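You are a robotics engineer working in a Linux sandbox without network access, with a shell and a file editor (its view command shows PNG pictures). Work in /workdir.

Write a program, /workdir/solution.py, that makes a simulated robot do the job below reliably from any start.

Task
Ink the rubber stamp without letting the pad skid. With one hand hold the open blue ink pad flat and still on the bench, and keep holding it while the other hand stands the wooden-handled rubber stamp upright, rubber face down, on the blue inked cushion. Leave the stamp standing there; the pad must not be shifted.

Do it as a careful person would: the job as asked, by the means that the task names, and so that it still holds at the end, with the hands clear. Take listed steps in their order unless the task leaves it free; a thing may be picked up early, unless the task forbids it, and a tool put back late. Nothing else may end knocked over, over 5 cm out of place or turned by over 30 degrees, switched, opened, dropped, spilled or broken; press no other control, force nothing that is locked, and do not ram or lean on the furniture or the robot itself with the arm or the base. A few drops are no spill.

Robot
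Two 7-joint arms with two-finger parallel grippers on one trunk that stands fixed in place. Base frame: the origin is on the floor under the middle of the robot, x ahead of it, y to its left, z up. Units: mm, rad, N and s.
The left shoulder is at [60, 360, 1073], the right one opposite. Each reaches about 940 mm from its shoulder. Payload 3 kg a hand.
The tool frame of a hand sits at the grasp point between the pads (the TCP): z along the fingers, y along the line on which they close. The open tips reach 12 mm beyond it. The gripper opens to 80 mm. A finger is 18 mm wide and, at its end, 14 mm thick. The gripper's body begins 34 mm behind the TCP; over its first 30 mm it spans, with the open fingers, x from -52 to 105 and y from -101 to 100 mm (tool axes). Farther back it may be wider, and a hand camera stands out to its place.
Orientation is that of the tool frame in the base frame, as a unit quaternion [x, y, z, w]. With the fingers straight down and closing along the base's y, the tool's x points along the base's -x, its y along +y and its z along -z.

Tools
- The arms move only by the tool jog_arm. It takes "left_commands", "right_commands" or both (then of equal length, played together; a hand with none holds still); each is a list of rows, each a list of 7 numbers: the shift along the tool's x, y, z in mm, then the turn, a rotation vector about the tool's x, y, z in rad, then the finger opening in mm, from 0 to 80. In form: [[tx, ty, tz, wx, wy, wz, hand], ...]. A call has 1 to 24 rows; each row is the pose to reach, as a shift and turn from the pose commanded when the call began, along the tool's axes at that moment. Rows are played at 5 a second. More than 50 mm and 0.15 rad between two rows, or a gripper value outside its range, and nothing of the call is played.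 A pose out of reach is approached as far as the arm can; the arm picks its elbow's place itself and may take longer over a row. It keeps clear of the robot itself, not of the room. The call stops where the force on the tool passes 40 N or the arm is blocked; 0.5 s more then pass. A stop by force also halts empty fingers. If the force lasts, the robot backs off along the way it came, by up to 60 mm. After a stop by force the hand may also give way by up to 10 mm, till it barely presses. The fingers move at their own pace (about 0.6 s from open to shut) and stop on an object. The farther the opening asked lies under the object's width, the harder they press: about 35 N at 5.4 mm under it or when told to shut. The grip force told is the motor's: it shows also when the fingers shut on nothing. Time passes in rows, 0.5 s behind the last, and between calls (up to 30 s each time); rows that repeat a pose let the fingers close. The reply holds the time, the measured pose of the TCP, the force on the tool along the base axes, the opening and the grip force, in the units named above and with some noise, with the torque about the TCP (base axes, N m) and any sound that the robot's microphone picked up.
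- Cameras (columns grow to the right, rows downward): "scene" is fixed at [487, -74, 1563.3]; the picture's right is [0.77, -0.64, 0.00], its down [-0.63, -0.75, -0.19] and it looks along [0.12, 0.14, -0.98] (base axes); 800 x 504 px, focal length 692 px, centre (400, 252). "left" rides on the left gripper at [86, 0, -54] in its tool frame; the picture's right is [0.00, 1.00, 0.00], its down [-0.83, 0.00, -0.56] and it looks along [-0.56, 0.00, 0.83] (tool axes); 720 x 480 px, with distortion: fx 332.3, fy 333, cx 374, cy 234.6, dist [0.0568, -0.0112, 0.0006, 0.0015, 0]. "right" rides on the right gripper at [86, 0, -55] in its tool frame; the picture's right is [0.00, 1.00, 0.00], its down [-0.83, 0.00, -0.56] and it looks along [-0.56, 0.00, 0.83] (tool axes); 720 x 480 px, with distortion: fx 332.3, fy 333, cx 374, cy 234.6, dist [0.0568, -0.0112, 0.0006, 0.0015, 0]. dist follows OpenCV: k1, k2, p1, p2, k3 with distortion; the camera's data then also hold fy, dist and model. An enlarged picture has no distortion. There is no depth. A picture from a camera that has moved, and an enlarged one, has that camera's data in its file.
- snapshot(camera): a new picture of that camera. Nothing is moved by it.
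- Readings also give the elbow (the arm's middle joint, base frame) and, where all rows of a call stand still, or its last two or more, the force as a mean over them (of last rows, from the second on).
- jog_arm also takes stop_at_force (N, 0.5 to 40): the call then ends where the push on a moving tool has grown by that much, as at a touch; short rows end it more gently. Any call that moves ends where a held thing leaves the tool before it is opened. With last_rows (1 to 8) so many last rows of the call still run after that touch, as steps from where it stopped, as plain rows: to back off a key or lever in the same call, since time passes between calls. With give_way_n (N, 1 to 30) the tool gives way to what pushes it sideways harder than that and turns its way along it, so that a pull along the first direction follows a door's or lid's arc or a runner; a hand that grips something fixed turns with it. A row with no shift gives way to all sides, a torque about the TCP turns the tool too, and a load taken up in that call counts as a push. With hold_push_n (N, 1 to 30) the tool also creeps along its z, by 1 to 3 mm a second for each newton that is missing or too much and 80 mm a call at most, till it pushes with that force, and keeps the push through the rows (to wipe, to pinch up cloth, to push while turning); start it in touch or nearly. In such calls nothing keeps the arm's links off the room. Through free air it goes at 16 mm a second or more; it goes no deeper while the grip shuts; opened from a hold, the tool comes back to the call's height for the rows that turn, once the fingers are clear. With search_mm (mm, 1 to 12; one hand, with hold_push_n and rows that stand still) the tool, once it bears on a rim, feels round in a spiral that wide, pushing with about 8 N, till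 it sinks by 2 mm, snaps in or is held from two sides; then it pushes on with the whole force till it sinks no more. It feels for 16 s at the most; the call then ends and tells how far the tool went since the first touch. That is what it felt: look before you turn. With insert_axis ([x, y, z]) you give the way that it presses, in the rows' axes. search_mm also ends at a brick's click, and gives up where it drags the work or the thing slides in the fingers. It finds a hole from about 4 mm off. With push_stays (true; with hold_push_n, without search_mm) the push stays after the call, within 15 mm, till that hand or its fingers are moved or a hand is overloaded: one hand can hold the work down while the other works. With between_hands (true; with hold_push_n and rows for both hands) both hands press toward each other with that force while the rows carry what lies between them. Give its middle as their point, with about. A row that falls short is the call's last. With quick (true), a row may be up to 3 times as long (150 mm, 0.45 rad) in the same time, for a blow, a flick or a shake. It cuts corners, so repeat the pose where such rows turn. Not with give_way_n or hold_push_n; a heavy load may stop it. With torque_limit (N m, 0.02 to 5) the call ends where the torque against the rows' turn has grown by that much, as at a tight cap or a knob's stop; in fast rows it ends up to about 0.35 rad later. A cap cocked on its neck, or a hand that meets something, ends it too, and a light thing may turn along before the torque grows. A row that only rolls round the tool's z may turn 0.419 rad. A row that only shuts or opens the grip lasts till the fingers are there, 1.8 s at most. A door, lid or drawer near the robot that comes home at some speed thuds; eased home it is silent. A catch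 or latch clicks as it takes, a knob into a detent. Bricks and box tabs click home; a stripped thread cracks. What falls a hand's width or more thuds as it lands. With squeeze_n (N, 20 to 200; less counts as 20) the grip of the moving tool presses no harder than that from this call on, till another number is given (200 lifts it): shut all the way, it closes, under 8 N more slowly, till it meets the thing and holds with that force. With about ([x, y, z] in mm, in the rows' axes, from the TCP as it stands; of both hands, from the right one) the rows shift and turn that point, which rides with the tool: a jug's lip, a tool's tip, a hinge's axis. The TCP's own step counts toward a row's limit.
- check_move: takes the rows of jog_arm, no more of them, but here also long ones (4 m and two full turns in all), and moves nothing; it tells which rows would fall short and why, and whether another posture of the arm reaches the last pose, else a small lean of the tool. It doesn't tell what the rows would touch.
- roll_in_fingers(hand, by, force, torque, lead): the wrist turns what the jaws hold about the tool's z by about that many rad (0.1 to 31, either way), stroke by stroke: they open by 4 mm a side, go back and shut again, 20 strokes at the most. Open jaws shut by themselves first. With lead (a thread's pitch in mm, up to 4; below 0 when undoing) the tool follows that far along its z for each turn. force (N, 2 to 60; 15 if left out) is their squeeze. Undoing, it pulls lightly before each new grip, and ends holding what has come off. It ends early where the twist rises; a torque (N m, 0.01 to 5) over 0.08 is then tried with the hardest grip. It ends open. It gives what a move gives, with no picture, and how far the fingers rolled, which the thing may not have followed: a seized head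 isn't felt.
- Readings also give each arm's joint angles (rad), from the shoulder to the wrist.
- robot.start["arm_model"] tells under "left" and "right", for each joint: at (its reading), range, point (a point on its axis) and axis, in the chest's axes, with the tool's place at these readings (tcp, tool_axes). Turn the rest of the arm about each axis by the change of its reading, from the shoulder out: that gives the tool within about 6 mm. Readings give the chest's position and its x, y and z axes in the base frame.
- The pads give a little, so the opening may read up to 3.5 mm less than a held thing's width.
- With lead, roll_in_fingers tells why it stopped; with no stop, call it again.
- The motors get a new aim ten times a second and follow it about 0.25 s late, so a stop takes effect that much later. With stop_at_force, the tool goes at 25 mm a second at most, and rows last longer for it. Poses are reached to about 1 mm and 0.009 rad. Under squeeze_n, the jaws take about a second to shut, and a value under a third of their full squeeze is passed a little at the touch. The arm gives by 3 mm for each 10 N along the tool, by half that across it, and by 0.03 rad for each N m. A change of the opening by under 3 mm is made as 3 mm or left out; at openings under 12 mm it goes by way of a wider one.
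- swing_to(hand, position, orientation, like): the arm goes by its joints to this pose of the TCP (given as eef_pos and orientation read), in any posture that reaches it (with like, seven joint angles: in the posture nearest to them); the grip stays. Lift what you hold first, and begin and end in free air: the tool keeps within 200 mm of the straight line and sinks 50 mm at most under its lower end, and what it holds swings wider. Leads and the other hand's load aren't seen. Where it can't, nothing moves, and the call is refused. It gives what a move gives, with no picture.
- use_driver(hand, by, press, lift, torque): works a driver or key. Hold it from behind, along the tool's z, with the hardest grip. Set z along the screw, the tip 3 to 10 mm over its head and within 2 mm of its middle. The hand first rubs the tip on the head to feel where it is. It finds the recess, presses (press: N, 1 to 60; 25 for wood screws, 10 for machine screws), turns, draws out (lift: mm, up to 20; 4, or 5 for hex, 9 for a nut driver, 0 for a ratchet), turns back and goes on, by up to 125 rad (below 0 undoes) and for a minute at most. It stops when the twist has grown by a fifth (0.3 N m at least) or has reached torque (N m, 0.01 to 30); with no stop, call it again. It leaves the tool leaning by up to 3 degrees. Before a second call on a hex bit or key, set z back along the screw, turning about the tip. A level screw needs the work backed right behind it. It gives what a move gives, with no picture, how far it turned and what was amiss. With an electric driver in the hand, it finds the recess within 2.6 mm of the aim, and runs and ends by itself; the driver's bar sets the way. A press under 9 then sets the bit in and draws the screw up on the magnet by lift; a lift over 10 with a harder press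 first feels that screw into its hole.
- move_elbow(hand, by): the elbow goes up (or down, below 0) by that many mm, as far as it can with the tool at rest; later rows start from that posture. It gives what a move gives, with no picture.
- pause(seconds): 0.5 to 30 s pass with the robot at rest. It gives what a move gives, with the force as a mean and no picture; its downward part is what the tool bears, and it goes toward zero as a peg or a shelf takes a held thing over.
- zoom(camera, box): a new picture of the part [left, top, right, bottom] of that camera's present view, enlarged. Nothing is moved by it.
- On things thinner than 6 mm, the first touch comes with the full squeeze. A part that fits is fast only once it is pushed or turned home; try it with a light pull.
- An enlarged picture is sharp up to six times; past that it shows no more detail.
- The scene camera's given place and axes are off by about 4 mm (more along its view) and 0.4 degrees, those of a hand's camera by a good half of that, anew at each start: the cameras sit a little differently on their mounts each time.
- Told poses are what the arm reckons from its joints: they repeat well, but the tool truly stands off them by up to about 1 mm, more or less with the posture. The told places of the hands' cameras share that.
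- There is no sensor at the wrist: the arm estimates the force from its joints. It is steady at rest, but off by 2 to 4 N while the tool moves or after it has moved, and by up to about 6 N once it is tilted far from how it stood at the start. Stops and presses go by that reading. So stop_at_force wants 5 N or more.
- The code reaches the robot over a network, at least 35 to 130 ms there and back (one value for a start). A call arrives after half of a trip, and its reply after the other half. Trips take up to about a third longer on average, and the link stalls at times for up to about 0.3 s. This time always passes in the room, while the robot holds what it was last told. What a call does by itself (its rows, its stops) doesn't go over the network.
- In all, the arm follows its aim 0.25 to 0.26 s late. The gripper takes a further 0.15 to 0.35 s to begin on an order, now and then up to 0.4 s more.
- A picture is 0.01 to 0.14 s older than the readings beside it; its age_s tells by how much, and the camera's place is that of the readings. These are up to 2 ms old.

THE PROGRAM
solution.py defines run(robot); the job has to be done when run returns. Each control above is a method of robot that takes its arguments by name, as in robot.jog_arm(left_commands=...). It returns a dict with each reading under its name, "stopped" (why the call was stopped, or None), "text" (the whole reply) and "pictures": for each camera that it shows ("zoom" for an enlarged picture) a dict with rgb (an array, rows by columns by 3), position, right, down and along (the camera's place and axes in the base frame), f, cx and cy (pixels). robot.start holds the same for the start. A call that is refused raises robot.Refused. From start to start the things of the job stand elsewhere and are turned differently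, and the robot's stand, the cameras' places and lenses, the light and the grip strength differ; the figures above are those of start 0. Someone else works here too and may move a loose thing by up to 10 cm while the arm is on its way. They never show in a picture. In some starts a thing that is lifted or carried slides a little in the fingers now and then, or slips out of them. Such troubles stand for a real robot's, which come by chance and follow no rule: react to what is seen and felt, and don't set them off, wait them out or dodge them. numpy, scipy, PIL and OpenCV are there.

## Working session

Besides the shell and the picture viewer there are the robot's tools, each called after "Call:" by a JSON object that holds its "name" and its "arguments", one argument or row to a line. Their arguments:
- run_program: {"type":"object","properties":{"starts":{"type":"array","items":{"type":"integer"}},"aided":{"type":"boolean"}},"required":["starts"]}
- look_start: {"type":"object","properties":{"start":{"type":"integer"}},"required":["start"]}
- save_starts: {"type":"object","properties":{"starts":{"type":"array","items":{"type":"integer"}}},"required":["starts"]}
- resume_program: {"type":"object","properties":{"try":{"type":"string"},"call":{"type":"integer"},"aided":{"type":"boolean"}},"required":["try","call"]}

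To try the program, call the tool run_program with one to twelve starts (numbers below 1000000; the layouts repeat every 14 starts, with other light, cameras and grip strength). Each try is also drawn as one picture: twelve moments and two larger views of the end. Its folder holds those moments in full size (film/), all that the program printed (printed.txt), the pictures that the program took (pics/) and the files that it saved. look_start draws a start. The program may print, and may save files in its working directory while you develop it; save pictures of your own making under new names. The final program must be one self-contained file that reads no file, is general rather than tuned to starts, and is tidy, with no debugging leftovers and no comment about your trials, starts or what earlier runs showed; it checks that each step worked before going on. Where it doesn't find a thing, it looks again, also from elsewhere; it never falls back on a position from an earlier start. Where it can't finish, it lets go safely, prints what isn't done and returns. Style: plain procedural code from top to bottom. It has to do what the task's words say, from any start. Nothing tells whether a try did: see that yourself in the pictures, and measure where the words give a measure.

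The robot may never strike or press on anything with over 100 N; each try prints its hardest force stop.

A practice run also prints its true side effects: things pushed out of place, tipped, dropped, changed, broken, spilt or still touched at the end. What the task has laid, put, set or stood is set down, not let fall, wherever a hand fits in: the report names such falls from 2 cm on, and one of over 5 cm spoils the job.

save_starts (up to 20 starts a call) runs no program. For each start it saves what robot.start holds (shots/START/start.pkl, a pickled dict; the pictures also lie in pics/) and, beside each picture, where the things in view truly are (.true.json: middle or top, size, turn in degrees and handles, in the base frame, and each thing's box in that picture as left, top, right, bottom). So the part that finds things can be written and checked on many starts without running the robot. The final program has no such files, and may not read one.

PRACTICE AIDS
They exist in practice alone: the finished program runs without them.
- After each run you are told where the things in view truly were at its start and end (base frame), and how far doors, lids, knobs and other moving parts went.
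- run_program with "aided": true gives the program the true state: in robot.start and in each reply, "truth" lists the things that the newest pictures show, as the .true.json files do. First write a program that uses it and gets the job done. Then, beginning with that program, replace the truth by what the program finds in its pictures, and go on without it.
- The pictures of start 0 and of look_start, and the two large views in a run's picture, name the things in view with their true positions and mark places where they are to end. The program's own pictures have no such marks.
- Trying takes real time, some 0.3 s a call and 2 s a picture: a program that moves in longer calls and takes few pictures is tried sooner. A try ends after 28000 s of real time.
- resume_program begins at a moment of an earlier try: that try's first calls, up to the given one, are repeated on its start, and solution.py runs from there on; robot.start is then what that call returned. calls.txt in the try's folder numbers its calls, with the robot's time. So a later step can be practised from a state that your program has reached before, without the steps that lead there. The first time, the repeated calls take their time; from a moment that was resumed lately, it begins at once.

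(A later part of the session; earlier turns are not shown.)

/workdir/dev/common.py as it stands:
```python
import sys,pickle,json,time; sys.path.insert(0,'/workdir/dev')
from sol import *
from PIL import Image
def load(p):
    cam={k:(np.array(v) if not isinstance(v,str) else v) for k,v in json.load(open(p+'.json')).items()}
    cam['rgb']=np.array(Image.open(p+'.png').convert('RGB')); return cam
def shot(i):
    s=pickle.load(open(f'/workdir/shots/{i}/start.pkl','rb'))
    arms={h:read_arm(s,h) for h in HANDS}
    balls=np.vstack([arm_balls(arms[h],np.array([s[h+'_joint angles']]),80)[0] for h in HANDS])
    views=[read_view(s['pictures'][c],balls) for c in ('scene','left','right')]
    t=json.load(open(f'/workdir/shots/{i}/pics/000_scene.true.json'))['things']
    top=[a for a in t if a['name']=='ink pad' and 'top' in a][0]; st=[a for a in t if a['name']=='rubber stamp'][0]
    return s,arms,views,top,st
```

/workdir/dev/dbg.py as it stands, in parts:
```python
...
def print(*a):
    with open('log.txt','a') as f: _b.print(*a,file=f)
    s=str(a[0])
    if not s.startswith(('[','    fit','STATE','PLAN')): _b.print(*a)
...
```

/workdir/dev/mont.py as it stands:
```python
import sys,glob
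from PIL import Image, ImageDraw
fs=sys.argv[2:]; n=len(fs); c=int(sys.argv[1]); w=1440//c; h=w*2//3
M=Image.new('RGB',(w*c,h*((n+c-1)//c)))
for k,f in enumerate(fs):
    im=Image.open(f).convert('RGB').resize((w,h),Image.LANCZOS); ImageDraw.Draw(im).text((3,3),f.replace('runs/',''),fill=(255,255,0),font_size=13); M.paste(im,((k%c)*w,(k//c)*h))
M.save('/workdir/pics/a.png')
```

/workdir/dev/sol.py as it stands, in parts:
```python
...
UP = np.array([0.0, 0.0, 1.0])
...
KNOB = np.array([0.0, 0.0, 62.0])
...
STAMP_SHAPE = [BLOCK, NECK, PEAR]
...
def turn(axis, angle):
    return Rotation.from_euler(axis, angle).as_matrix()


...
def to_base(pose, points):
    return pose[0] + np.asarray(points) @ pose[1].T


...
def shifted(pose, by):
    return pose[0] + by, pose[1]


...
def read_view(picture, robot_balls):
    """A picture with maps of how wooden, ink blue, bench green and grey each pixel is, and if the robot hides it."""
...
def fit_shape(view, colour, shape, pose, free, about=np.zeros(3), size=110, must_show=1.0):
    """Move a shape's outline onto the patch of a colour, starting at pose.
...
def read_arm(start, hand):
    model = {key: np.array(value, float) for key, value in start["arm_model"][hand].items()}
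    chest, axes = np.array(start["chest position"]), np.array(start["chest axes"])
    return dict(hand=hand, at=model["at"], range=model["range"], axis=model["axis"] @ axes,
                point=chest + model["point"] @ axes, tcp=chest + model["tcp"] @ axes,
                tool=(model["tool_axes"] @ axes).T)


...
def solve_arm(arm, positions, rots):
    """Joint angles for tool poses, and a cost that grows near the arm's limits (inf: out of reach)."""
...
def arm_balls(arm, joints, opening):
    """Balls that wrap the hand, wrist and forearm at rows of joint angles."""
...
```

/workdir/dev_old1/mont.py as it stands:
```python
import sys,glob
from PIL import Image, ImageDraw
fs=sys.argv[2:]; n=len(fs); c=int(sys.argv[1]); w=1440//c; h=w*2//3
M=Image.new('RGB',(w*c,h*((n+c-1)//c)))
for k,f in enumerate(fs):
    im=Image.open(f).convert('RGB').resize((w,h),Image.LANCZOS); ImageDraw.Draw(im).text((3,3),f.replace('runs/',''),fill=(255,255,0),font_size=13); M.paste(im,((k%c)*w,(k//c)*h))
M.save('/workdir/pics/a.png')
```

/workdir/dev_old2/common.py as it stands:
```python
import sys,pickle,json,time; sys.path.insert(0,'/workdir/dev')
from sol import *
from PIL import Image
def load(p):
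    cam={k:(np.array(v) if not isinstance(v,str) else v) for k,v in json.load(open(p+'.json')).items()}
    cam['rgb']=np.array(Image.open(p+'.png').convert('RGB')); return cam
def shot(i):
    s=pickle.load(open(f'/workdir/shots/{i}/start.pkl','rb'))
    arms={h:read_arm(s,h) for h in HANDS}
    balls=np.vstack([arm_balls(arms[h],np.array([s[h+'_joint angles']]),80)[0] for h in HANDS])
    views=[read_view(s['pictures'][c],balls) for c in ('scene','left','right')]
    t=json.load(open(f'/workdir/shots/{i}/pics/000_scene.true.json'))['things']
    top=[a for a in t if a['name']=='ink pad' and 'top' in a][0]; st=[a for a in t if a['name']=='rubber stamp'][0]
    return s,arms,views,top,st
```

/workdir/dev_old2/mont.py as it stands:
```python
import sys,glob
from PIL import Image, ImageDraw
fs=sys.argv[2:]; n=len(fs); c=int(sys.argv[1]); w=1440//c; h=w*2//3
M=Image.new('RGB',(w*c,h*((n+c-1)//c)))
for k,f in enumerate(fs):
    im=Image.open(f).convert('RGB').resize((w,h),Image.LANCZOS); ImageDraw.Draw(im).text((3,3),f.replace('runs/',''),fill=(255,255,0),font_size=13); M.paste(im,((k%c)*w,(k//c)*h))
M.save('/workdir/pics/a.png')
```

```bash
cd /workdir; head -50 runs/010_start16/log.txt | cut -c1-200; echo; head -40 runs/010_start24/log.txt | cut -c1-200
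```

```text
    fit01  blue [753.5 -41.9 717. ] yaw 91 tilt 0.0 c 0.94 moved [-0.8 -0.4  1.6] sight 0.92 err [-0.5  8.1 -3. ] yaw 0.3
    fit02  blue [754.6 -55.4 715. ] yaw 91 tilt 0.0 c 0.96 moved [-0.4  0.3  0.3] sight 0.57 err [ 0.6 -5.4 -5. ] yaw -0.4
    fit03  blue [753.8 -48.9 719.6] yaw 91 tilt 0.0 c 0.95 moved [ 0.   0.5 -0.7] sight 0.64 err [-0.2  1.1 -0.4] yaw -0.1
[1] check: every row is in reach
STATE pad [754. -42. 717.] -89 stamp [706.  70. 717.] tilt 0 carrier None
PLAN left cost 89 pick [-42.  30.   0.] set [-59.  30.   0.] hold [106.  24. -12.] [39. 58. 20.] goal [-10.   0.  14.] aside [-60. 104.   0.] bench 717.0
[2] 15.1 r n9 [430.0, -449.8, 1050.3] F[0.2, 1.4, -0.7] w80.1 g0.1    
[3] 18.3 l n13 [691.8, 82.6, 838.0] F[-1.1, -0.8, -0.2] w80.1 g0.1    
    fit04 left wood [703.6  73.8 717.6] yaw 108 tilt 0.0 c 0.86 moved [-2.5  4.1  0.7] err [-2.4  0.8 -2.4] yaw 2 true tilt 0
[5] 21.5 l n7 [702.6, 74.6, 777.9] F[-1.1, -0.7, 1.5] w80.1 g0.1 {'stop_at_force': 9}   
    fit05 left wood [704.5  73.4 717.2] yaw 107 tilt 0.0 c 0.83 moved [ 0.9 -0.4 -0.4] err [-1.5  0.4 -2.8] yaw 1 true tilt 0
[7] 22.4 l n1 [703.1, 74.9, 778.0] F[-2.0, -0.9, 1.5] w80.1 g0.0 {'stop_at_force': 9}   
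[8] 24.6 l n3 [703.4, 75.0, 778.5] F[-1.9, -0.9, 1.4] w30.1 g27.1    
[9] 25.9 l n4 [702.8, 75.5, 807.8] F[-0.9, 0.1, -1.6] w30.1 g27.0    
[10] 27.1 l n3 [693.2, 72.3, 808.5] F[-1.3, 0.7, -1.7] w30.1 g27.0    
[11] 32.6 r n21 [811.9, -80.6, 864.3] F[-0.9, 1.9, -1.5] w80.1 g0.2    
    fit06 right blue [754.  -50.6 719.1] yaw -89 tilt 0.0 c 0.95 moved [ 0.4 -8.7  1.9] sight 0.68 err [-0.  -0.6 -0.9] yaw -0.2
[15] 34.4 r n3 [811.8, -89.4, 780.8] F[0.0, 1.7, -0.5] w80.1 g0.1    
    fit07 right blue [753.  -46.7 718.8] yaw -89 tilt 0.0 c 0.84 moved [-0.9  3.9  1.6] sight 0.33 err [-1.   3.3 -1.2] yaw -0.3
[19] 36.8 r n3 [811.8, -89.3, 781.0] F[0.0, 1.7, -0.5] w0.0 g20.9    
[20] 37.8 r n2 [811.3, -85.4, 759.1] F[0.2, 1.0, -0.9] w0.0 g21.4    
[21] 40.4 r n14 [811.6, -85.0, 740.8] F[-0.9, -0.4, 0.5] w0.0 g21.0 {'stop_at_force': 5} stopped in row 10 (right hand): the force on the tool changed by as much as  
[22] 42.5 r n8 [812.1, -84.8, 738.8] F[-1.5, -0.6, 8.4] w0.0 g21.1 {'hold_push_n': 8, 'push_stays': True}   
    fit08 left wood [694.   69.5 748.6] yaw 92 tilt 2.2 c 0.73 moved [ 0.5 -0.7  1.2] err [-1.7  0.9 -2.4] yaw 1 true tilt 0
    fit09 left blue [753.2 -46.  715.6] yaw -89 tilt 0.0 c 0.04 moved [ 0.1  0.7 -1.7] sight 0.32 err [-0.8  3.  -4.4] yaw -0.0
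[25] 44.4 l n2 [692.3, 72.6, 807.3] F[-0.5, -0.2, -1.1] w30.1 g27.2   | other F[-1.8, -0.9, 8.7] press 8 
[26] 46.1 r n6 [811.8, -85.0, 857.5] F[-0.7, 0.4, -2.7] w0.0 g21.0    
[27] 51.6 r n21 [429.3, -450.0, 1048.6] F[-1.9, 1.6, -1.6] w80.1 g0.0    
Setback: the pad isn't where it was
    fit10 scene blue [752.8 -42.  718.7] yaw 91 tilt 0.0 c 0.94 moved [-0.4 -0.1  1.5] sight 0.92 err [-0.2  7.  -1.3] yaw 1.1
    fit11 right blue [757.1 -44.7 716.7] yaw 91 tilt 0.0 c 0.93 moved [ 0.4  0.4 -0.5] sight 0.54 err [ 4.1  4.3 -3.3] yaw 0.7
[31] check: every row is in reach
STATE pad [753. -42. 717.] -89 stamp [694.  71. 717.] tilt 2 carrier left
PLAN left cost 85 pick [-58.  32.  -0.] set [-59.  30.   0.] hold [106.  24. -12.] [39. 58. 20.] goal [-10.   0.  14.] aside [-60. 104.   0.] bench 717.2
[32] 57.8 l n1 [691.3, 73.5, 808.2] F[0.7, -0.6, -1.7] w30.1 g26.5    
[33] 62.5 r n21 [811.3, -79.0, 863.6] F[-0.8, -0.6, 0.4] w80.1 g0.0    
    fit12 right blue [753.8 -50.3 718.9] yaw -89 tilt 0.0 c 0.95 moved [ 1.  -8.3  1.7] sight 0.68 err [ 0.8 -1.3 -1.1] yaw 0.7
[37] 64.5 r n3 [812.3, -88.7, 781.0] F[-0.7, -0.3, -1.2] w80.1 g0.1    
    fit13 right blue [752.7 -47.4 719. ] yaw -89 tilt 0.0 c 0.85 moved [-1.1  2.9  1.8] sight 0.34 err [-0.3  1.6 -1. ] yaw 0.9
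[41] 67.2 r n3 [812.2, -88.6, 781.2] F[-0.7, -0.3, -1.0] w0.0 g21.2    
[42] 68.1 r n2 [811.5, -86.2, 759.4] F[0.0, 0.9, -1.5] w0.0 g20.8    
[43] 70.8 r n14 [811.4, -85.5, 740.4] F[-0.3, 1.5, 0.2] w0.0 g21.2 {'stop_at_force': 5} stopped in row 11 (right hand): the force on the tool changed by as much as  
[44] 72.9 r n8 [812.0, -85.6, 739.1] F[-2.5, 1.9, 8.1] w0.0 g20.8 {'hold_push_n': 8, 'push_stays': True}   
    fit14 left wood [692.8  70.8 748.2] yaw 92 tilt 2.2 c 0.73 moved [-0.3 -0.   0.2] err [-2.   1.  -1.8] yaw 2 true tilt 0
    fit15 left blue [753.1 -46.7 715.5] yaw -88 tilt 0.0 c 0.05 moved [ 0.4  0.7 -1.8] sight 0.32 err [-0.9  2.3 -4.5] yaw 0.6
[47] 74.6 l n2 [692.1, 72.6, 808.5] F[-0.1, 0.2, -3.3] w30.1 g26.8   | other F[-1.6, 1.0, 8.2] press 8 
[48] 76.5 r n6 [810.8, -85.0, 858.0] F[0.2, -0.3, -0.5] w0.0 g21.0    
[49] 81.4 r n21 [429.2, -449.5, 1050.9] F[-0.4, 0.9, -1.7] w79.9 g0.0    
Setback: the pad isn't where it was
    fit16 scene blue [752.9 -42.2 718.1] yaw 91 tilt 0.0 c 0.94 moved [-0.4 -0.3  0.9] sight 0.92 err [-1.1  7.8 -1.9] yaw 0.8

    fit01  blue [691.3 174.2 730.2] yaw 87 tilt 0.0 c 0.94 moved [0.6 0.6 4.2] sight 0.98 err [-3.7 -5.8 10.2] yaw 0.3
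[1] check: every row is in reach
STATE pad [691. 174. 730.] -93 stamp [591. 253. 730.] tilt 0 carrier None
PLAN right cost 83 pick [113.  38.   0.] set [87. 38.  0.] hold [-93.  24.   0.] [-39.  87.  18.] goal [ 0.  0. 14.] aside [  -0. -120.    0.] bench 730.2
[2] 13.2 l n4 [429.9, 450.0, 1049.6] F[-0.6, 1.8, 0.1] w80.0 g0.0    
[3] 18.6 r n24 [595.3, 242.5, 882.4] F[1.0, -0.6, -1.9] w80.0 g0.1    
[4] 19.6 r n1 [600.2, 230.9, 848.4] F[0.9, -0.3, -2.9] w80.0 g0.1    
    fit02 right wood [592.5 248.  713.2] yaw 110 tilt 0.0 c 0.70 moved [  1.7  -5.3 -16.9] err [-3.5  6.  -6.8] yaw -0 true tilt 0
Setback: the stamp isn't where it was
[6] 21.7 r n6 [600.3, 230.1, 973.6] F[0.7, -0.5, -2.1] w80.0 g0.0    
[7] 26.9 r n23 [431.1, -449.1, 1049.9] F[-0.6, 1.6, 0.5] w80.0 g0.0    
    fit03 scene blue [691.5 174.4 732.5] yaw 87 tilt 0.0 c 0.94 moved [0.3 0.3 2.3] sight 0.98 err [-3.5 -5.6 12.5] yaw 0.3
    fit04 left blue [690.3 187.  729.2] yaw 87 tilt 0.0 c 0.92 moved [ 1.4 -0.7 -1. ] sight 0.64 err [-4.7  7.   9.2] yaw 0.3
[11] check: every row is in reach
STATE pad [692. 174. 730.] -93 stamp [594. 249. 730.] tilt 0 carrier None
PLAN right cost 76 pick [38. 38.  0.] set [12. 38.  0.] hold [ 72. -30.   0.] [-40.  74.  18.] goal [10.  0. 14.] aside [ -60. -104.    0.] bench 730.2
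[12] 48.5 r n23 [574.2, 233.0, 844.5] F[0.5, 1.4, 0.6] w80.0 g0.1    
    fit05 right wood [605.7 247.2 717.6] yaw 108 tilt 0.0 c 0.66 moved [ 12.   -1.4 -12.6] err [ 9.7  5.2 -2.4] yaw -2 true tilt 0
Setback: the stamp isn't where it was
[14] 50.6 r n6 [575.7, 232.7, 969.2] F[0.5, 1.1, -1.5] w80.0 g0.1    
[15] 55.2 r n20 [431.4, -449.3, 1050.9] F[-0.6, 1.1, 0.8] w80.0 g0.2    
    fit06 scene blue [691.7 174.5 732.6] yaw 87 tilt 0.0 c 0.94 moved [0.4 0.3 2.5] sight 0.98 err [-3.3 -5.5 12.6] yaw 0.2
    fit07 left blue [690.6 187.  728.8] yaw 88 tilt 0.0 c 0.92 moved [ 1.3 -0.8 -1.4] sight 0.64 err [-4.4  7.   8.8] yaw 0.6
[19] check: every row is in reach
STATE pad [692. 175. 730.] -93 stamp [594. 249. 730.] tilt 0 carrier None
PLAN right cost 76 pick [38. 38.  0.] set [12. 38.  0.] hold [ 72. -30.   0.] [-40.  74.  18.] goal [10.  0. 14.] aside [ -60. -104.    0.] bench 730.2
[20] 74.8 r n23 [576.1, 232.1, 843.1] F[-0.8, 1.6, 0.2] w80.0 g0.1    
    fit08 right wood [595.1 242.4 718.6] yaw 110 tilt 0.0 c 0.84 moved [  1.3  -6.1 -11.5] err [-0.9  0.4 -1.4] yaw 0 true tilt 0
[22] 78.6 r n7 [593.2, 241.9, 779.3] F[-0.1, 0.9, 1.2] w80.0 g0.2 {'stop_at_force': 9}   
    fit09 right wood [594.5 242.1 719.1] yaw 112 tilt 0.0 c 0.63 moved [-0.6 -0.4  0.5] err [-1.5  0.1 -0.9] yaw 2 true tilt 0
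[24] 79.7 r n1 [592.2, 240.3, 779.2] F[0.3, 0.2, 0.5] w80.0 g0.0 {'stop_at_force': 9}   
[25] 81.7 r n3 [592.1, 240.4, 779.3] F[1.1, 0.3, 0.5] w29.5 g37.2    
[26] 83.1 r n4 [592.9, 240.7, 809.0] F[-0.3, 1.1, -1.3] w29.5 g38.0    
[27] 85.3 r n8 [628.8, 60.0, 809.5] F[0.2, 3.5, 0.5] w29.5 g37.8    
[28] 88.9 l n15 [767.3, 211.0, 861.9] F[0.6, 2.1, 0.7] w80.0 g0.1    
    fit10 left blue [696.9 183.5 715.1] yaw -93 tilt 0.0 c 0.96 moved [ 5.2  9.  -4. ] sight 0.95 err [ 1.9  3.5 -4.9] yaw 0.3
[32] 91.0 l n3 [773.2, 220.2, 783.1] F[0.6, 1.2, 1.8] w80.0 g0.1    
    fit11 left blue [696.2 183.3 715. ] yaw -93 tilt 0.0 c 0.97 moved [-0.7 -0.2 -4.1] sight 0.89 err [ 1.2  3.3 -5. ] yaw 0.2
[36] 93.9 l n3 [772.1, 220.1, 782.3] F[1.3, 1.9, 1.9] w0.0 g29.4    
[37] 94.9 l n2 [771.8, 219.9, 758.9] F[2.0, 1.5, 1.2] w0.0 g29.0    
```

```bash
cd /workdir; for s in 15 17 19 21 22; do echo == $s; grep -E "fit|PLAN|stop_at_force': 5|hold_push" runs/010_start$s/log.txt | cut -c1-170 | tail -16; done
```

```text
== 15
    fit02  blue [751.9  24.4 721.3] yaw 87 tilt 0.0 c 0.95 moved [-0.2 -0.3  0.5] sight 0.71 err [ 0.9 -0.6  1.3] yaw -0.6
PLAN left cost 40 pick [-144.   20.    0.] set [-122.   20.    0.] hold [43. 24.  0.] [-37.  75.  18.] goal [10.  0. 14.] aside [  0. 120.   0.] bench 717.7
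    fit03 left wood [729.3 159.7 718.5] yaw 62 tilt 0.0 c 0.74 moved [7.2 7.4 0.8] err [ 3.3  1.7 -1.5] yaw -2 true tilt 0
    fit04 left wood [730.5 160.3 720.7] yaw 60 tilt 0.0 c 0.83 moved [1.2 0.6 2.2] err [4.5 2.3 0.7] yaw -4 true tilt 0
    fit05 right blue [750.   25.4 721. ] yaw 87 tilt 0.0 c 0.95 moved [1.8 7.1 0.3] sight 0.62 err [-1.   0.4  1. ] yaw -0.6
    fit06 scene blue [749.6  18.7 720.7] yaw 88 tilt 0.0 c 0.94 moved [-0.4 -6.7 -0. ] sight 0.98 err [-1.4 -6.3  0.7] yaw -0.0
[22] 40.6 r n14 [674.0, -16.4, 743.7] F[0.5, -0.1, 2.8] w0.0 g26.0 {'stop_at_force': 5} stopped in row 9 (right hand): the force on the tool changed by as much as   
[23] 42.1 r n14 [672.3, -14.6, 743.4] F[-0.1, -1.0, 2.8] w0.0 g25.3 {'stop_at_force': 5} stopped in row 5 (right hand): the force on the tool changed by as much as   
[24] 44.3 r n8 [672.7, -15.3, 742.9] F[-1.1, 0.4, 7.6] w0.0 g26.1 {'hold_push_n': 8, 'push_stays': True}   
    fit07 left wood [747.1 147.7 752.2] yaw 89 tilt 2.0 c 0.79 moved [-0.5 -0.   1.4] err [2.7 4.9 2.2] yaw -2 true tilt 0
    fit08 left blue [753.4  25.1 719.7] yaw 87 tilt 0.0 c 0.94 moved [ 3.8  6.4 -1. ] sight 0.39 err [ 2.4  0.1 -0.3] yaw 0.0
    fit09 left wood [753.9  35.5 750.9] yaw 88 tilt 1.7 c 0.81 moved [0.3 0.5 0.1] err [3.4 5.6 1.9] yaw -2 true tilt 0
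    fit10 left blue [754.2  30.3 720.5] yaw 87 tilt 0.0 c 0.87 moved [ 0.7  5.2 -0.3] sight 0.66 err [3.2 5.3 0.5] yaw 0.4
[31] 51.4 l n14 [755.0, 41.5, 795.6] F[-0.5, 1.3, 1.3] w29.5 g36.1 {'stop_at_force': 5} stopped in row 9 (left hand): the force on the tool changed by as much as w | othe
    fit11 scene blue [748.6  18.4 721.3] yaw 87 tilt 0.0 c 0.85 moved [ -5.6 -11.9   0.6] sight 0.98 err [-1.4 -5.6  1.3] yaw 0.3
    fit12 scene wood [748.6  30.  735.3] yaw 88 tilt 0.0 c 0.85 moved [-0.4  1.6  0. ] err [-2.4 -6.   1.3] yaw -2 true tilt 0
== 17
    fit06 left blue [ 677.8 -130.   722. ] yaw -64 tilt 0.0 c 0.94 moved [-1.1  4.2 -1.6] sight 0.63 err [1.8 4.  2. ] yaw 0.5
    fit07 scene blue [ 681.2 -155.8  726.7] yaw -65 tilt 0.0 c 0.11 moved [  3.4 -25.8   3.1] sight 0.96 err [-28.8  64.2   6.7] yaw -3.3
    fit08 scene blue [ 712.5 -219.3  725.1] yaw 119 tilt 0.0 c 0.94 moved [0.1 0.2 1.5] sight 0.93 err [2.5 0.7 5.1] yaw 0.9
    fit09 right blue [ 708.6 -219.8  721.5] yaw 118 tilt 0.0 c 0.91 moved [ 1.2  4.3 -2.1] sight 0.50 err [-1.4  0.2  1.5] yaw -0.2
PLAN right cost 107 pick [86. 30. -0.] set [89. 30.  0.] hold [-76.  24.  12.] [-39.  58.  20.] goal [10.  0. 14.] aside [ -60. -104.    0.] bench 723.6
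    fit10 left blue [ 709.6 -218.7  718.9] yaw -62 tilt 0.0 c 0.95 moved [-2.9  0.6 -4.7] sight 0.67 err [-0.4  1.3 -1.1] yaw 0.1
    fit11 scene blue [ 712.3 -220.   724.3] yaw -61 tilt 0.0 c 0.95 moved [ 2.6 -1.3  0.7] sight 0.67 err [2.3 0.  4.3] yaw 0.8
[36] 64.3 l n14 [744.3, -157.6, 740.5] F[-0.4, -0.5, 1.4] w0.0 g15.6 {'stop_at_force': 5} stopped in row 13 (left hand): the force on the tool changed by as much as   
[37] 66.5 l n8 [745.2, -157.9, 739.1] F[-1.5, 1.3, 7.4] w0.0 g15.5 {'hold_push_n': 8, 'push_stays': True}   
    fit12 right wood [ 656.3 -328.   752.2] yaw 119 tilt 3.1 c 0.77 moved [-0.3  4.9 -2. ] err [-1.2  1.9  1.2] yaw -2 true tilt 2
    fit13 right blue [ 711.4 -217.   720.2] yaw -62 tilt 0.0 c 0.94 moved [-0.9  3.  -3.4] sight 0.32 err [0.4 4.  0.2] yaw 0.1
    fit14 right wood [ 716.5 -224.6  754.9] yaw 120 tilt 7.6 c 0.91 moved [-0.2  0.8  1.8] err [-1.4  0.3  2.6] yaw 0 true tilt 4
    fit15 right blue [ 710.6 -220.   720.7] yaw -62 tilt 0.0 c 0.91 moved [-0.8 -3.  -2.9] sight 0.57 err [-1.4  1.   0.7] yaw 0.0
[44] 73.7 r n14 [716.4, -236.4, 798.5] F[1.1, -0.1, -0.7] w30.0 g21.7 {'stop_at_force': 5} stopped in row 10 (right hand): the force on the tool changed by as much as | o
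    fit16 scene blue [ 713.5 -220.3  723.9] yaw -61 tilt 0.0 c 0.87 moved [ 2.9 -0.3  0.3] sight 0.99 err [ 2.5 -0.3  3.9] yaw -0.5
    fit17 scene wood [ 717.7 -233.8  737.9] yaw 118 tilt 0.0 c 0.88 moved [-0.5 -4.7  0. ] err [1.7 0.2 3.9] yaw -2 true tilt 0
== 19
    fit01  blue [794.7 -53.6 729.1] yaw 114 tilt 0.0 c 0.93 moved [-0.1 -0.3  3.4] sight 0.99 err [-8.3  3.4  9.1] yaw 0.8
    fit02  blue [800.  -52.5 723.2] yaw 113 tilt 0.0 c 0.95 moved [-0.2  0.2  0.2] sight 0.54 err [-3.   4.5  3.2] yaw 0.3
PLAN left cost 50 pick [-35.  30.  -0.] set [-81.  30.  -0.] hold [54. 24.  0.] [-36.  91.  18.] goal [10.  0. 14.] aside [  0. 120.   0.] bench 726.1
    fit03 left wood [763.8 216.8 718. ] yaw -24 tilt 0.0 c 0.94 moved [ 7.3 -2.  -8.1] err [ 3.8 -1.2 -2. ] yaw -2 true tilt 0
    fit04 left wood [764.1 216.1 718.5] yaw -23 tilt 0.0 c 0.91 moved [ 0.3 -0.7  0.4] err [ 4.1 -1.9 -1.5] yaw -1 true tilt 0
    fit05 right blue [800.6 -58.5 721.2] yaw 114 tilt 0.0 c 0.96 moved [ 5.9 -4.9  2.7] sight 0.58 err [-2.4 -1.5  1.2] yaw 0.6
    fit06 scene blue [795.1 -52.8 720.6] yaw 114 tilt 0.0 c 0.92 moved [-5.5  5.7  2.1] sight 0.99 err [-7.9  4.2  0.6] yaw 0.7
[21] 39.9 r n14 [727.0, -123.0, 739.0] F[-0.2, -1.6, 1.9] w0.0 g32.4 {'stop_at_force': 5} stopped in row 10 (right hand): the force on the tool changed by as much as  
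[22] 42.1 r n8 [727.3, -122.9, 738.9] F[-0.5, -0.8, 8.2] w0.0 g32.6 {'hold_push_n': 8, 'push_stays': True}   
    fit07 left wood [791.2  73.6 748.8] yaw -67 tilt 3.2 c 0.89 moved [ 0.5 -1.7 -0.3] err [ 1.7 -4.2 -1.2] yaw -2 true tilt 1
    fit08 left blue [804.5 -59.4 720.1] yaw 114 tilt 0.0 c 0.79 moved [ 9.4 -6.5  1.6] sight 0.33 err [ 2.5 -1.4  0.1] yaw 0.5
    fit09 left wood [799.7 -50.7 748.8] yaw -67 tilt 4.0 c 0.90 moved [-0.5 -1.   0.6] err [ 1.6 -3.1 -1.3] yaw -2 true tilt 1
    fit10 left blue [803.4 -59.7 718.9] yaw 113 tilt 0.0 c 0.91 moved [-1.  -0.3  0.4] sight 0.58 err [ 1.4 -1.7 -1.1] yaw 0.3
[29] 49.8 l n14 [799.2, -45.6, 793.4] F[0.1, -0.4, 0.4] w29.7 g42.1 {'stop_at_force': 5} stopped in row 11 (left hand): the force on the tool changed by as much as  | oth
    fit11 scene blue [793.1 -54.3 721. ] yaw 113 tilt 0.0 c 0.85 moved [-10.3   5.4   2.6] sight 0.99 err [-7.9  3.7  1. ] yaw 0.4
    fit12 scene wood [789.8 -39.3 735. ] yaw -67 tilt 0.0 c 0.89 moved [0.7 5.8 0. ] err [-8.2  4.7  1. ] yaw -2 true tilt 0
== 21
    fit02  blue [708.   78.4 718.1] yaw 43 tilt 0.0 c 0.95 moved [-0.   0.4  0.3] sight 0.68 err [-2.  -1.6 -1.9] yaw -0.1
PLAN left cost 42 pick [-134.   20.    0.] set [-122.   20.    0.] hold [73. 24.  0.] [38. 89. 18.] goal [-10.   0.  14.] aside [  0. 120.   0.] bench 720.1
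    fit03 left wood [665.1 294.1 713.4] yaw 32 tilt 0.0 c 0.78 moved [ 4.4  7.2 -6.7] err [ 0.1  0.1 -6.6] yaw 0 true tilt 0
    fit04 left wood [665.9 295.6 717.9] yaw 33 tilt 0.0 c 0.72 moved [0.8 1.5 4.5] err [ 0.9  1.6 -2.1] yaw 1 true tilt 0
    fit05 right blue [710.6  78.3 720.6] yaw -137 tilt 0.0 c 0.95 moved [2.9 5.  2.7] sight 0.61 err [ 0.6 -1.7  0.6] yaw -0.1
    fit06 scene blue [707.2  74.  720. ] yaw -136 tilt 0.0 c 0.93 moved [-3.4 -4.3  2.1] sight 0.85 err [-2.8 -6.  -0. ] yaw 0.5
[22] 40.5 r n14 [741.9, -16.1, 743.5] F[0.2, 0.1, 1.7] w0.0 g16.3 {'stop_at_force': 5} stopped in row 8 (right hand): the force on the tool changed by as much as   
[23] 41.8 r n14 [741.0, -16.8, 743.4] F[0.0, 0.6, 2.1] w0.0 g16.4 {'stop_at_force': 5} stopped in row 4 (right hand): the force on the tool changed by as much as   
[24] 44.0 r n8 [741.2, -17.1, 742.9] F[-1.5, 0.5, 7.7] w0.0 g16.8 {'hold_push_n': 8, 'push_stays': True}   
    fit07 left wood [715.3 198.9 748.8] yaw 44 tilt 1.9 c 0.81 moved [ 0.5 -0.   0.7] err [ 0.5  2.  -1.2] yaw 2 true tilt 0
    fit08 left blue [710.9  77.7 715.7] yaw -138 tilt 0.0 c 0.95 moved [ 3.8  3.7 -2.2] sight 0.39 err [-0.1 -2.3 -4.3] yaw -0.7
    fit09 left wood [718.8  84.7 748.4] yaw 43 tilt 1.6 c 0.84 moved [0.2 0.2 0.5] err [ 1.1  2.5 -1.6] yaw 2 true tilt 0
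    fit10 left blue [713.1  82.2 718. ] yaw -137 tilt 0.0 c 0.94 moved [2.2 4.5 0.1] sight 0.67 err [ 2.1  2.2 -2. ] yaw 0.0
[31] 50.8 l n14 [720.6, 90.6, 792.8] F[-0.8, -0.5, 0.2] w30.4 g21.2 {'stop_at_force': 5} stopped in row 10 (left hand): the force on the tool changed by as much as  | oth
    fit11 scene blue [707.1  73.3 718.4] yaw -137 tilt 0.0 c 0.83 moved [-6.  -8.9  0.5] sight 0.94 err [-3.9 -6.7 -1.6] yaw -0.1
    fit12 scene wood [713.7  83.6 732.4] yaw 41 tilt 0.0 c 0.86 moved [-0.7  3.5  0. ] err [-4.3 -4.4 -1.6] yaw -1 true tilt 0
== 22
    fit01  blue [847.7 -48.7 714.3] yaw 21 tilt 0.0 c 0.94 moved [0.5 0.3 2.5] sight 0.98 err [-2.3 -0.7 -5.7] yaw -0.5
    fit02  blue [848.2 -48.2 717.4] yaw 21 tilt 0.0 c 0.92 moved [-2.6 -0.6  2. ] sight 0.57 err [-1.8 -0.2 -2.6] yaw 0.2
PLAN right cost 126 pick [ 3. 38.  0.] set [81. 38.  0.] hold [-54.  24.  -0.] [-1. 92. 18.] goal [-10.   0.  14.] aside [-104.  -60.    0.] bench 715.9
    fit03 right wood [753.1 162.9 716. ] yaw 129 tilt 0.0 c 0.90 moved [ 4.1 -2.7  0.1] err [ 5.1 -1.1 -4. ] yaw -1 true tilt 0
    fit04 right wood [753.1 163.4 716.9] yaw 130 tilt 0.0 c 0.87 moved [-0.1  0.5  0.9] err [ 5.1 -0.6 -3.1] yaw -0 true tilt 0
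    fit05 left blue [850.6 -51.2 717. ] yaw 21 tilt 0.0 c 0.96 moved [ 2.8 -2.5  0.1] sight 0.60 err [ 0.6 -3.2 -3. ] yaw 0.2
    fit06 scene blue [848.6 -48.4 717.8] yaw 21 tilt 0.0 c 0.95 moved [-2.   2.8  0.8] sight 0.98 err [-1.4 -0.4 -2.2] yaw -0.2
[21] 41.1 l n14 [814.6, 37.4, 738.6] F[-1.6, 2.8, -1.2] w0.0 g16.3 {'stop_at_force': 5} stopped in row 11 (left hand): the force on the tool changed by as much as   
[22] 43.3 l n8 [816.6, 37.1, 738.6] F[-4.8, 3.5, 9.2] w0.0 g16.8 {'hold_push_n': 8, 'push_stays': True}   
    fit07 right wood [ 733.9 -112.1  747.3] yaw -160 tilt 1.2 c 0.96 moved [ 0.3 -0.6  0.6] err [ 2.4  3.3 -2.7] yaw -1 true tilt 1
    fit08 right wood [838.3 -50.1 745.6] yaw -159 tilt 1.1 c 0.82 moved [ 0.   1.  -1.2] err [ 1.9  4.5 -3.4] yaw 0 true tilt 1
    fit09 right blue [853.9 -48.7 718. ] yaw 21 tilt 0.0 c 0.95 moved [ 5.3 -0.3  1.1] sight 0.52 err [-0.1  0.3 -2. ] yaw 0.4
[29] 50.3 r n14 [844.3, -55.7, 791.4] F[0.6, 0.3, 1.4] w30.4 g20.6 {'stop_at_force': 5} stopped in row 11 (right hand): the force on the tool changed by as much as | othe
    fit10 scene blue [851.6 -49.2 718.7] yaw 21 tilt 0.0 c 0.87 moved [-2.3 -0.5  1.7] sight 0.98 err [-1.4 -0.2 -1.3] yaw -0.3
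    fit11 scene wood [841.1 -57.1 732.7] yaw -158 tilt 0.0 c 0.87 moved [-1.1 -4.4  0. ] err [-1.9 -0.1 -1.3] yaw 0 true tilt 0
```

```bash
cd /workdir; python3 dev/mont.py 2 runs/010_start16/fit09.jpg runs/010_start16/fit07.jpg runs/010_start24/fit02.jpg runs/010_start24/fit05.jpg runs/010_start24/fit08.jpg runs/010_start24/fit09.jpg
```

```text
(no output)
```

View /workdir/pics/a.png

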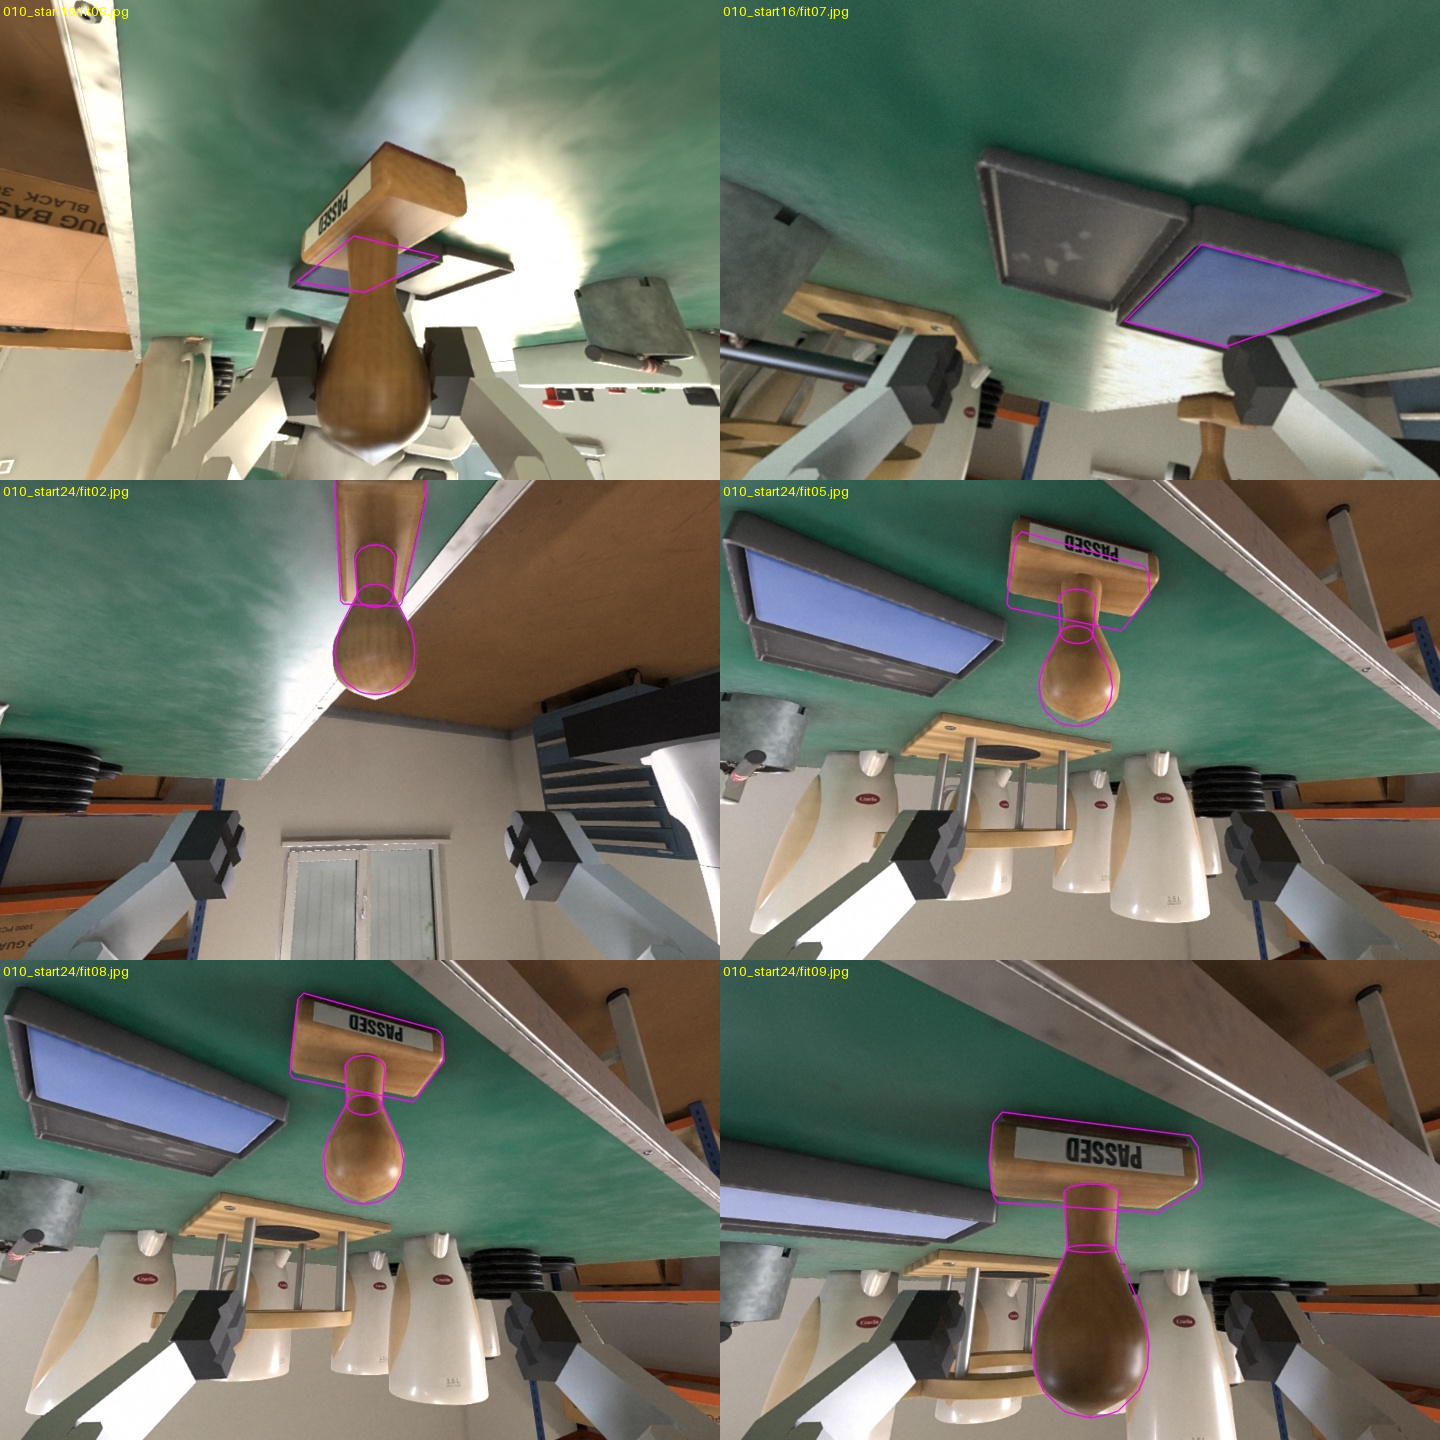

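```bash
cd /workdir; cat > dev/t8.py <<'EOF'
# close-up stamp fits from saved runs, with perturbed first guesses
from common import *
import glob,re,os
def tool_of(p):
    y=p['right']; z=0.83*p['along']-0.56*p['down']; z/=np.linalg.norm(z); x=np.cross(y,z); R=np.column_stack([x,np.cross(z,x),z])
    return p['position']-R@[86,0,-54.5],R
def dataset():
    out=[]
    for d in sorted(glob.glob('/workdir/runs/0*_start*')):
        if int(d.split('/')[-1][:3])<8: continue
        n=int(d.split('start')[-1]); L=n%14
        s=pickle.load(open(f'/workdir/shots/{L}/start.pkl','rb'))
        t=json.load(open(f'/workdir/shots/{L}/pics/000_scene.true.json'))['things']; st=[a for a in t if a['name']=='rubber stamp'][0]
        true=(np.array(st['centre'])-39*UP,turn('z',np.radians(st['yaw'])))
        k=0
        for f in sorted(glob.glob(d+'/pics/*.png'))[3:9]:
            h=f[:-4].split('_')[-1]
            if h=='scene': continue
            p=load(f[:-4]); T=tool_of(p); dist=np.linalg.norm(T[0]-to_base(true,KNOB))
            if dist>90 or k>=2 and n!=24: continue
            arm=read_arm(s,h); q=solve_arm(arm,T[0][None],T[1][None])[0]
            out.append((f[14:],dist,p,arm_balls(arm,q,80)[0],true)); k+=1
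    return out
if __name__=='__main__':
    D=dataset(); rng=np.random.default_rng(0); bad=0; allc=[]; far=[]; E=[]
    for name,dist,p,balls,true in D[int(sys.argv[1])::2]:
        v=read_view(p,balls); res=[]
        for _ in range(6):
            a=12 if dist>25 else 6
            g=(true[0]+rng.uniform(-a,a,3),turn('z',rng.uniform(-.12,.12))@true[1])
            q,c=fit_shape(v,'wood',STAMP_SHAPE,g,[5,5,5,0,0,.12],KNOB,size=150,must_show=0.7)
            res.append([*(q[0]-true[0]),c])
        res=np.array(res); b=res[res[:,3].argmax()]; off=np.linalg.norm(res[:,:3]-b[:3],axis=1); bad+=(off>4).sum(); allc+=list(res[:,3]); E+=list(res[:,:3])
        a=rng.uniform(0,6.28); g=shifted(true,rng.uniform(40,80)*np.array([np.cos(a),np.sin(a),0]))
        q,c=fit_shape(v,'wood',STAMP_SHAPE,g,[5,5,5,0,0,.12],KNOB,size=150,must_show=0.7)
        if np.linalg.norm(q[0]-true[0])>12: far.append(round(c,2))
        if len(sys.argv)>2: print(name,round(dist),b.round(2),'minc %.2f'%res[:,3].min(),off.round().astype(int))
    E=np.array(E)
    print('bad',bad,'of',len(allc),'contrast pct',np.percentile(allc,[0,2,10,50]).round(2),'err mean',E.mean(0).round(1),'norm pct',np.percentile(np.linalg.norm(E,axis=1),[50,90,99,100]).round(1),'wrong place contrasts',sorted(far)[-6:])
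EOF
cd dev; export OMP_NUM_THREADS=1 OPENBLAS_NUM_THREADS=1; (python3 t8.py 0 v > /tmp/a.txt 2>&1 & python3 t8.py 1 v > /tmp/b.txt 2>&1; wait); cat /tmp/a.txt /tmp/b.txt
```

```text
008_start0/pics/006_right.png 63 [ 5.49 -0.07 -3.56  0.96] minc 0.95 [1 0 0 1 1 0]
008_start9/pics/006_left.png 62 [-1.31 -0.61  0.48  0.91] minc 0.90 [0 3 1 1 2 1]
009_start1/pics/006_left.png 59 [-1.89 -0.19  1.44  0.97] minc 0.97 [0 0 0 0 0 0]
009_start10/pics/006_right.png 61 [-0.69  3.03 -0.88  0.9 ] minc 0.90 [0 0 1 1 1 0]
009_start11/pics/005_left.png 73 [-0.57 -0.85 -2.68  0.88] minc 0.88 [1 1 0 1 2 1]
009_start12/pics/006_right.png 68 [ 3.96  0.31 -3.92  0.96] minc 0.96 [0 1 0 0 0 0]
009_start13/pics/006_right.png 59 [ 0.05  0.6  -4.07  0.88] minc 0.87 [1 1 0 0 1 0]
009_start2/pics/005_left.png 66 [-2.2   0.82  0.29  0.84] minc 0.83 [1 0 0 1 1 1]
009_start3/pics/006_right.png 61 [ 3.18 -2.99 -4.87  0.91] minc 0.90 [0 1 0 0 0 1]
009_start4/pics/006_right.png 67 [-3.01  2.57 -4.2   0.88] minc 0.88 [0 0 1 0 2 1]
009_start5/pics/006_left.png 59 [-0.96 -1.54 -2.24  0.89] minc 0.89 [0 0 0 1 0 0]
009_start6/pics/006_left.png 62 [-3.46 -2.75 -1.67  0.94] minc 0.94 [0 2 0 0 0 1]
009_start7/pics/006_left.png 62 [-1.72 -2.96 -5.32  0.92] minc 0.92 [1 0 2 1 2 0]
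009_start8/pics/006_right.png 63 [ 7.55  2.77 -1.51  0.86] minc 0.86 [0 0 1 1 1 1]
010_start14/pics/006_right.png 55 [ 3.84 -2.61 -2.95  0.95] minc 0.95 [0 0 1 1 1 1]
010_start15/pics/007_left.png 61 [ 3.68  1.78 -0.97  0.74] minc 0.67 [ 5  0  3 14  4  2]
010_start16/pics/006_left.png 59 [-2.5   0.95 -1.93  0.86] minc 0.85 [0 0 1 0 1 1]
010_start17/pics/006_right.png 62 [1.53 1.88 0.09 0.93] minc 0.93 [0 0 0 0 1 1]
010_start18/pics/006_right.png 62 [-0.47  1.12 -0.33  0.95] minc 0.95 [1 0 0 0 0 0]
010_start19/pics/006_left.png 70 [ 4.19 -1.28 -2.29  0.94] minc 0.94 [0 0 1 1 1 0]
010_start20/pics/006_left.png 65 [ 2.12  0.64 -0.12  0.96] minc 0.95 [1 0 2 1 1 1]
010_start21/pics/007_left.png 63 [ 0.52  0.55 -5.73  0.78] minc 0.76 [6 1 5 6 2 0]
010_start22/pics/006_right.png 57 [ 5.02 -1.1  -4.01  0.9 ] minc 0.89 [1 0 0 1 1 1]
010_start23/pics/007_left.png 64 [2.52 4.97 0.78 0.78] minc 0.77 [0 1 0 0 0 0]
010_start24/pics/007_right.png 68 [-3.04  5.19 -6.75  0.69] minc 0.66 [13  0  1  7 10 10]
010_start25/pics/006_left.png 68 [-0.11 -0.   -3.54  0.88] minc 0.37 [ 0  1  1  0  1 25]
bad 10 of 156 contrast pct [0.37 0.67 0.77 0.9 ] err mean [ 0.8  0.3 -1.9] norm pct [ 4.1  6.8 11.5 21. ] wrong place contrasts [0.35, 0.35, 0.36, 0.4, 0.45, 0.63]
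008_start0/pics/008_right.png 8 [ 6.21  0.43 -2.78  0.93] minc 0.93 [0 0 0 0 0 0]
008_start9/pics/008_left.png 3 [-0.78 -1.81 -0.97  0.79] minc 0.78 [0 0 1 0 0 0]
009_start1/pics/008_left.png 1 [-1.85  0.23 -1.15  0.97] minc 0.97 [1 0 0 1 0 1]
009_start10/pics/008_right.png 3 [ 0.1   5.86 -2.04  0.71] minc 0.70 [0 1 0 1 1 1]
009_start11/pics/008_left.png 4 [-0.69 -0.87 -0.91  0.72] minc 0.72 [1 0 0 0 1 1]
009_start12/pics/008_right.png 5 [ 6.12  1.08 -4.5   0.76] minc 0.70 [ 9  9  0  0 10  9]
009_start13/pics/008_right.png 4 [ 0.38  0.8  -4.18  0.82] minc 0.81 [0 0 0 0 0 0]
009_start2/pics/008_left.png 2 [-1.58  0.63  0.63  0.8 ] minc 0.80 [0 0 1 0 0 0]
009_start3/pics/008_right.png 7 [ 3.54 -3.03 -4.43  0.87] minc 0.87 [0 1 1 0 0 0]
009_start4/pics/008_right.png 4 [-2.15 -0.35 -0.45  0.88] minc 0.87 [1 1 0 1 0 0]
009_start5/pics/008_left.png 3 [-1.1  -1.02 -1.82  0.83] minc 0.82 [0 0 0 0 1 0]
009_start6/pics/008_left.png 7 [-3.16 -3.72 -2.23  0.92] minc 0.92 [0 0 0 0 0 0]
009_start7/pics/008_left.png 6 [-2.53 -2.98 -5.42  0.87] minc 0.87 [0 1 0 0 0 0]
009_start8/pics/008_right.png 8 [ 7.68  2.25 -1.97  0.73] minc 0.72 [0 0 0 0 0 0]
010_start14/pics/008_right.png 6 [ 4.19 -1.88 -2.32  0.93] minc 0.93 [0 1 0 0 0 0]
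010_start15/pics/009_left.png 6 [4.25 2.35 0.75 0.83] minc 0.82 [1 1 0 0 0 0]
010_start16/pics/008_left.png 5 [-1.63  0.31 -2.92  0.83] minc 0.82 [1 0 1 0 0 0]
010_start17/pics/008_right.png 2 [-2.01  0.53  4.11  0.71] minc 0.68 [9 0 8 0 1 0]
010_start18/pics/008_right.png 1 [-0.11  1.34 -0.02  0.92] minc 0.91 [0 0 0 0 0 0]
010_start19/pics/008_left.png 5 [ 4.41 -1.98 -1.64  0.91] minc 0.91 [0 0 0 0 0 0]
010_start20/pics/008_left.png 4 [ 1.64  0.52 -0.28  0.95] minc 0.95 [0 1 0 0 0 0]
010_start21/pics/009_left.png 8 [ 0.98  1.43 -2.19  0.72] minc 0.72 [2 0 2 1 0 0]
010_start22/pics/008_right.png 6 [ 4.97 -0.66 -3.11  0.88] minc 0.87 [0 0 0 0 0 0]
010_start23/pics/009_left.png 7 [2.21 5.   1.97 0.68] minc 0.67 [0 0 1 0 0 0]
010_start24/pics/018_right.png 67 [-0.11  0.63 -1.07  0.84] minc 0.84 [0 1 1 0 1 0]
010_start25/pics/008_left.png 4 [-0.99  0.19 -1.31  0.7 ] minc 0.69 [0 1 0 0 0 0]
bad 6 of 156 contrast pct [0.67 0.67 0.7  0.83] err mean [ 1.   0.2 -1.4] norm pct [4.2 6.7 8.5 8.6] wrong place contrasts [0.3, 0.33, 0.37, 0.49, 0.5, 0.51]
```

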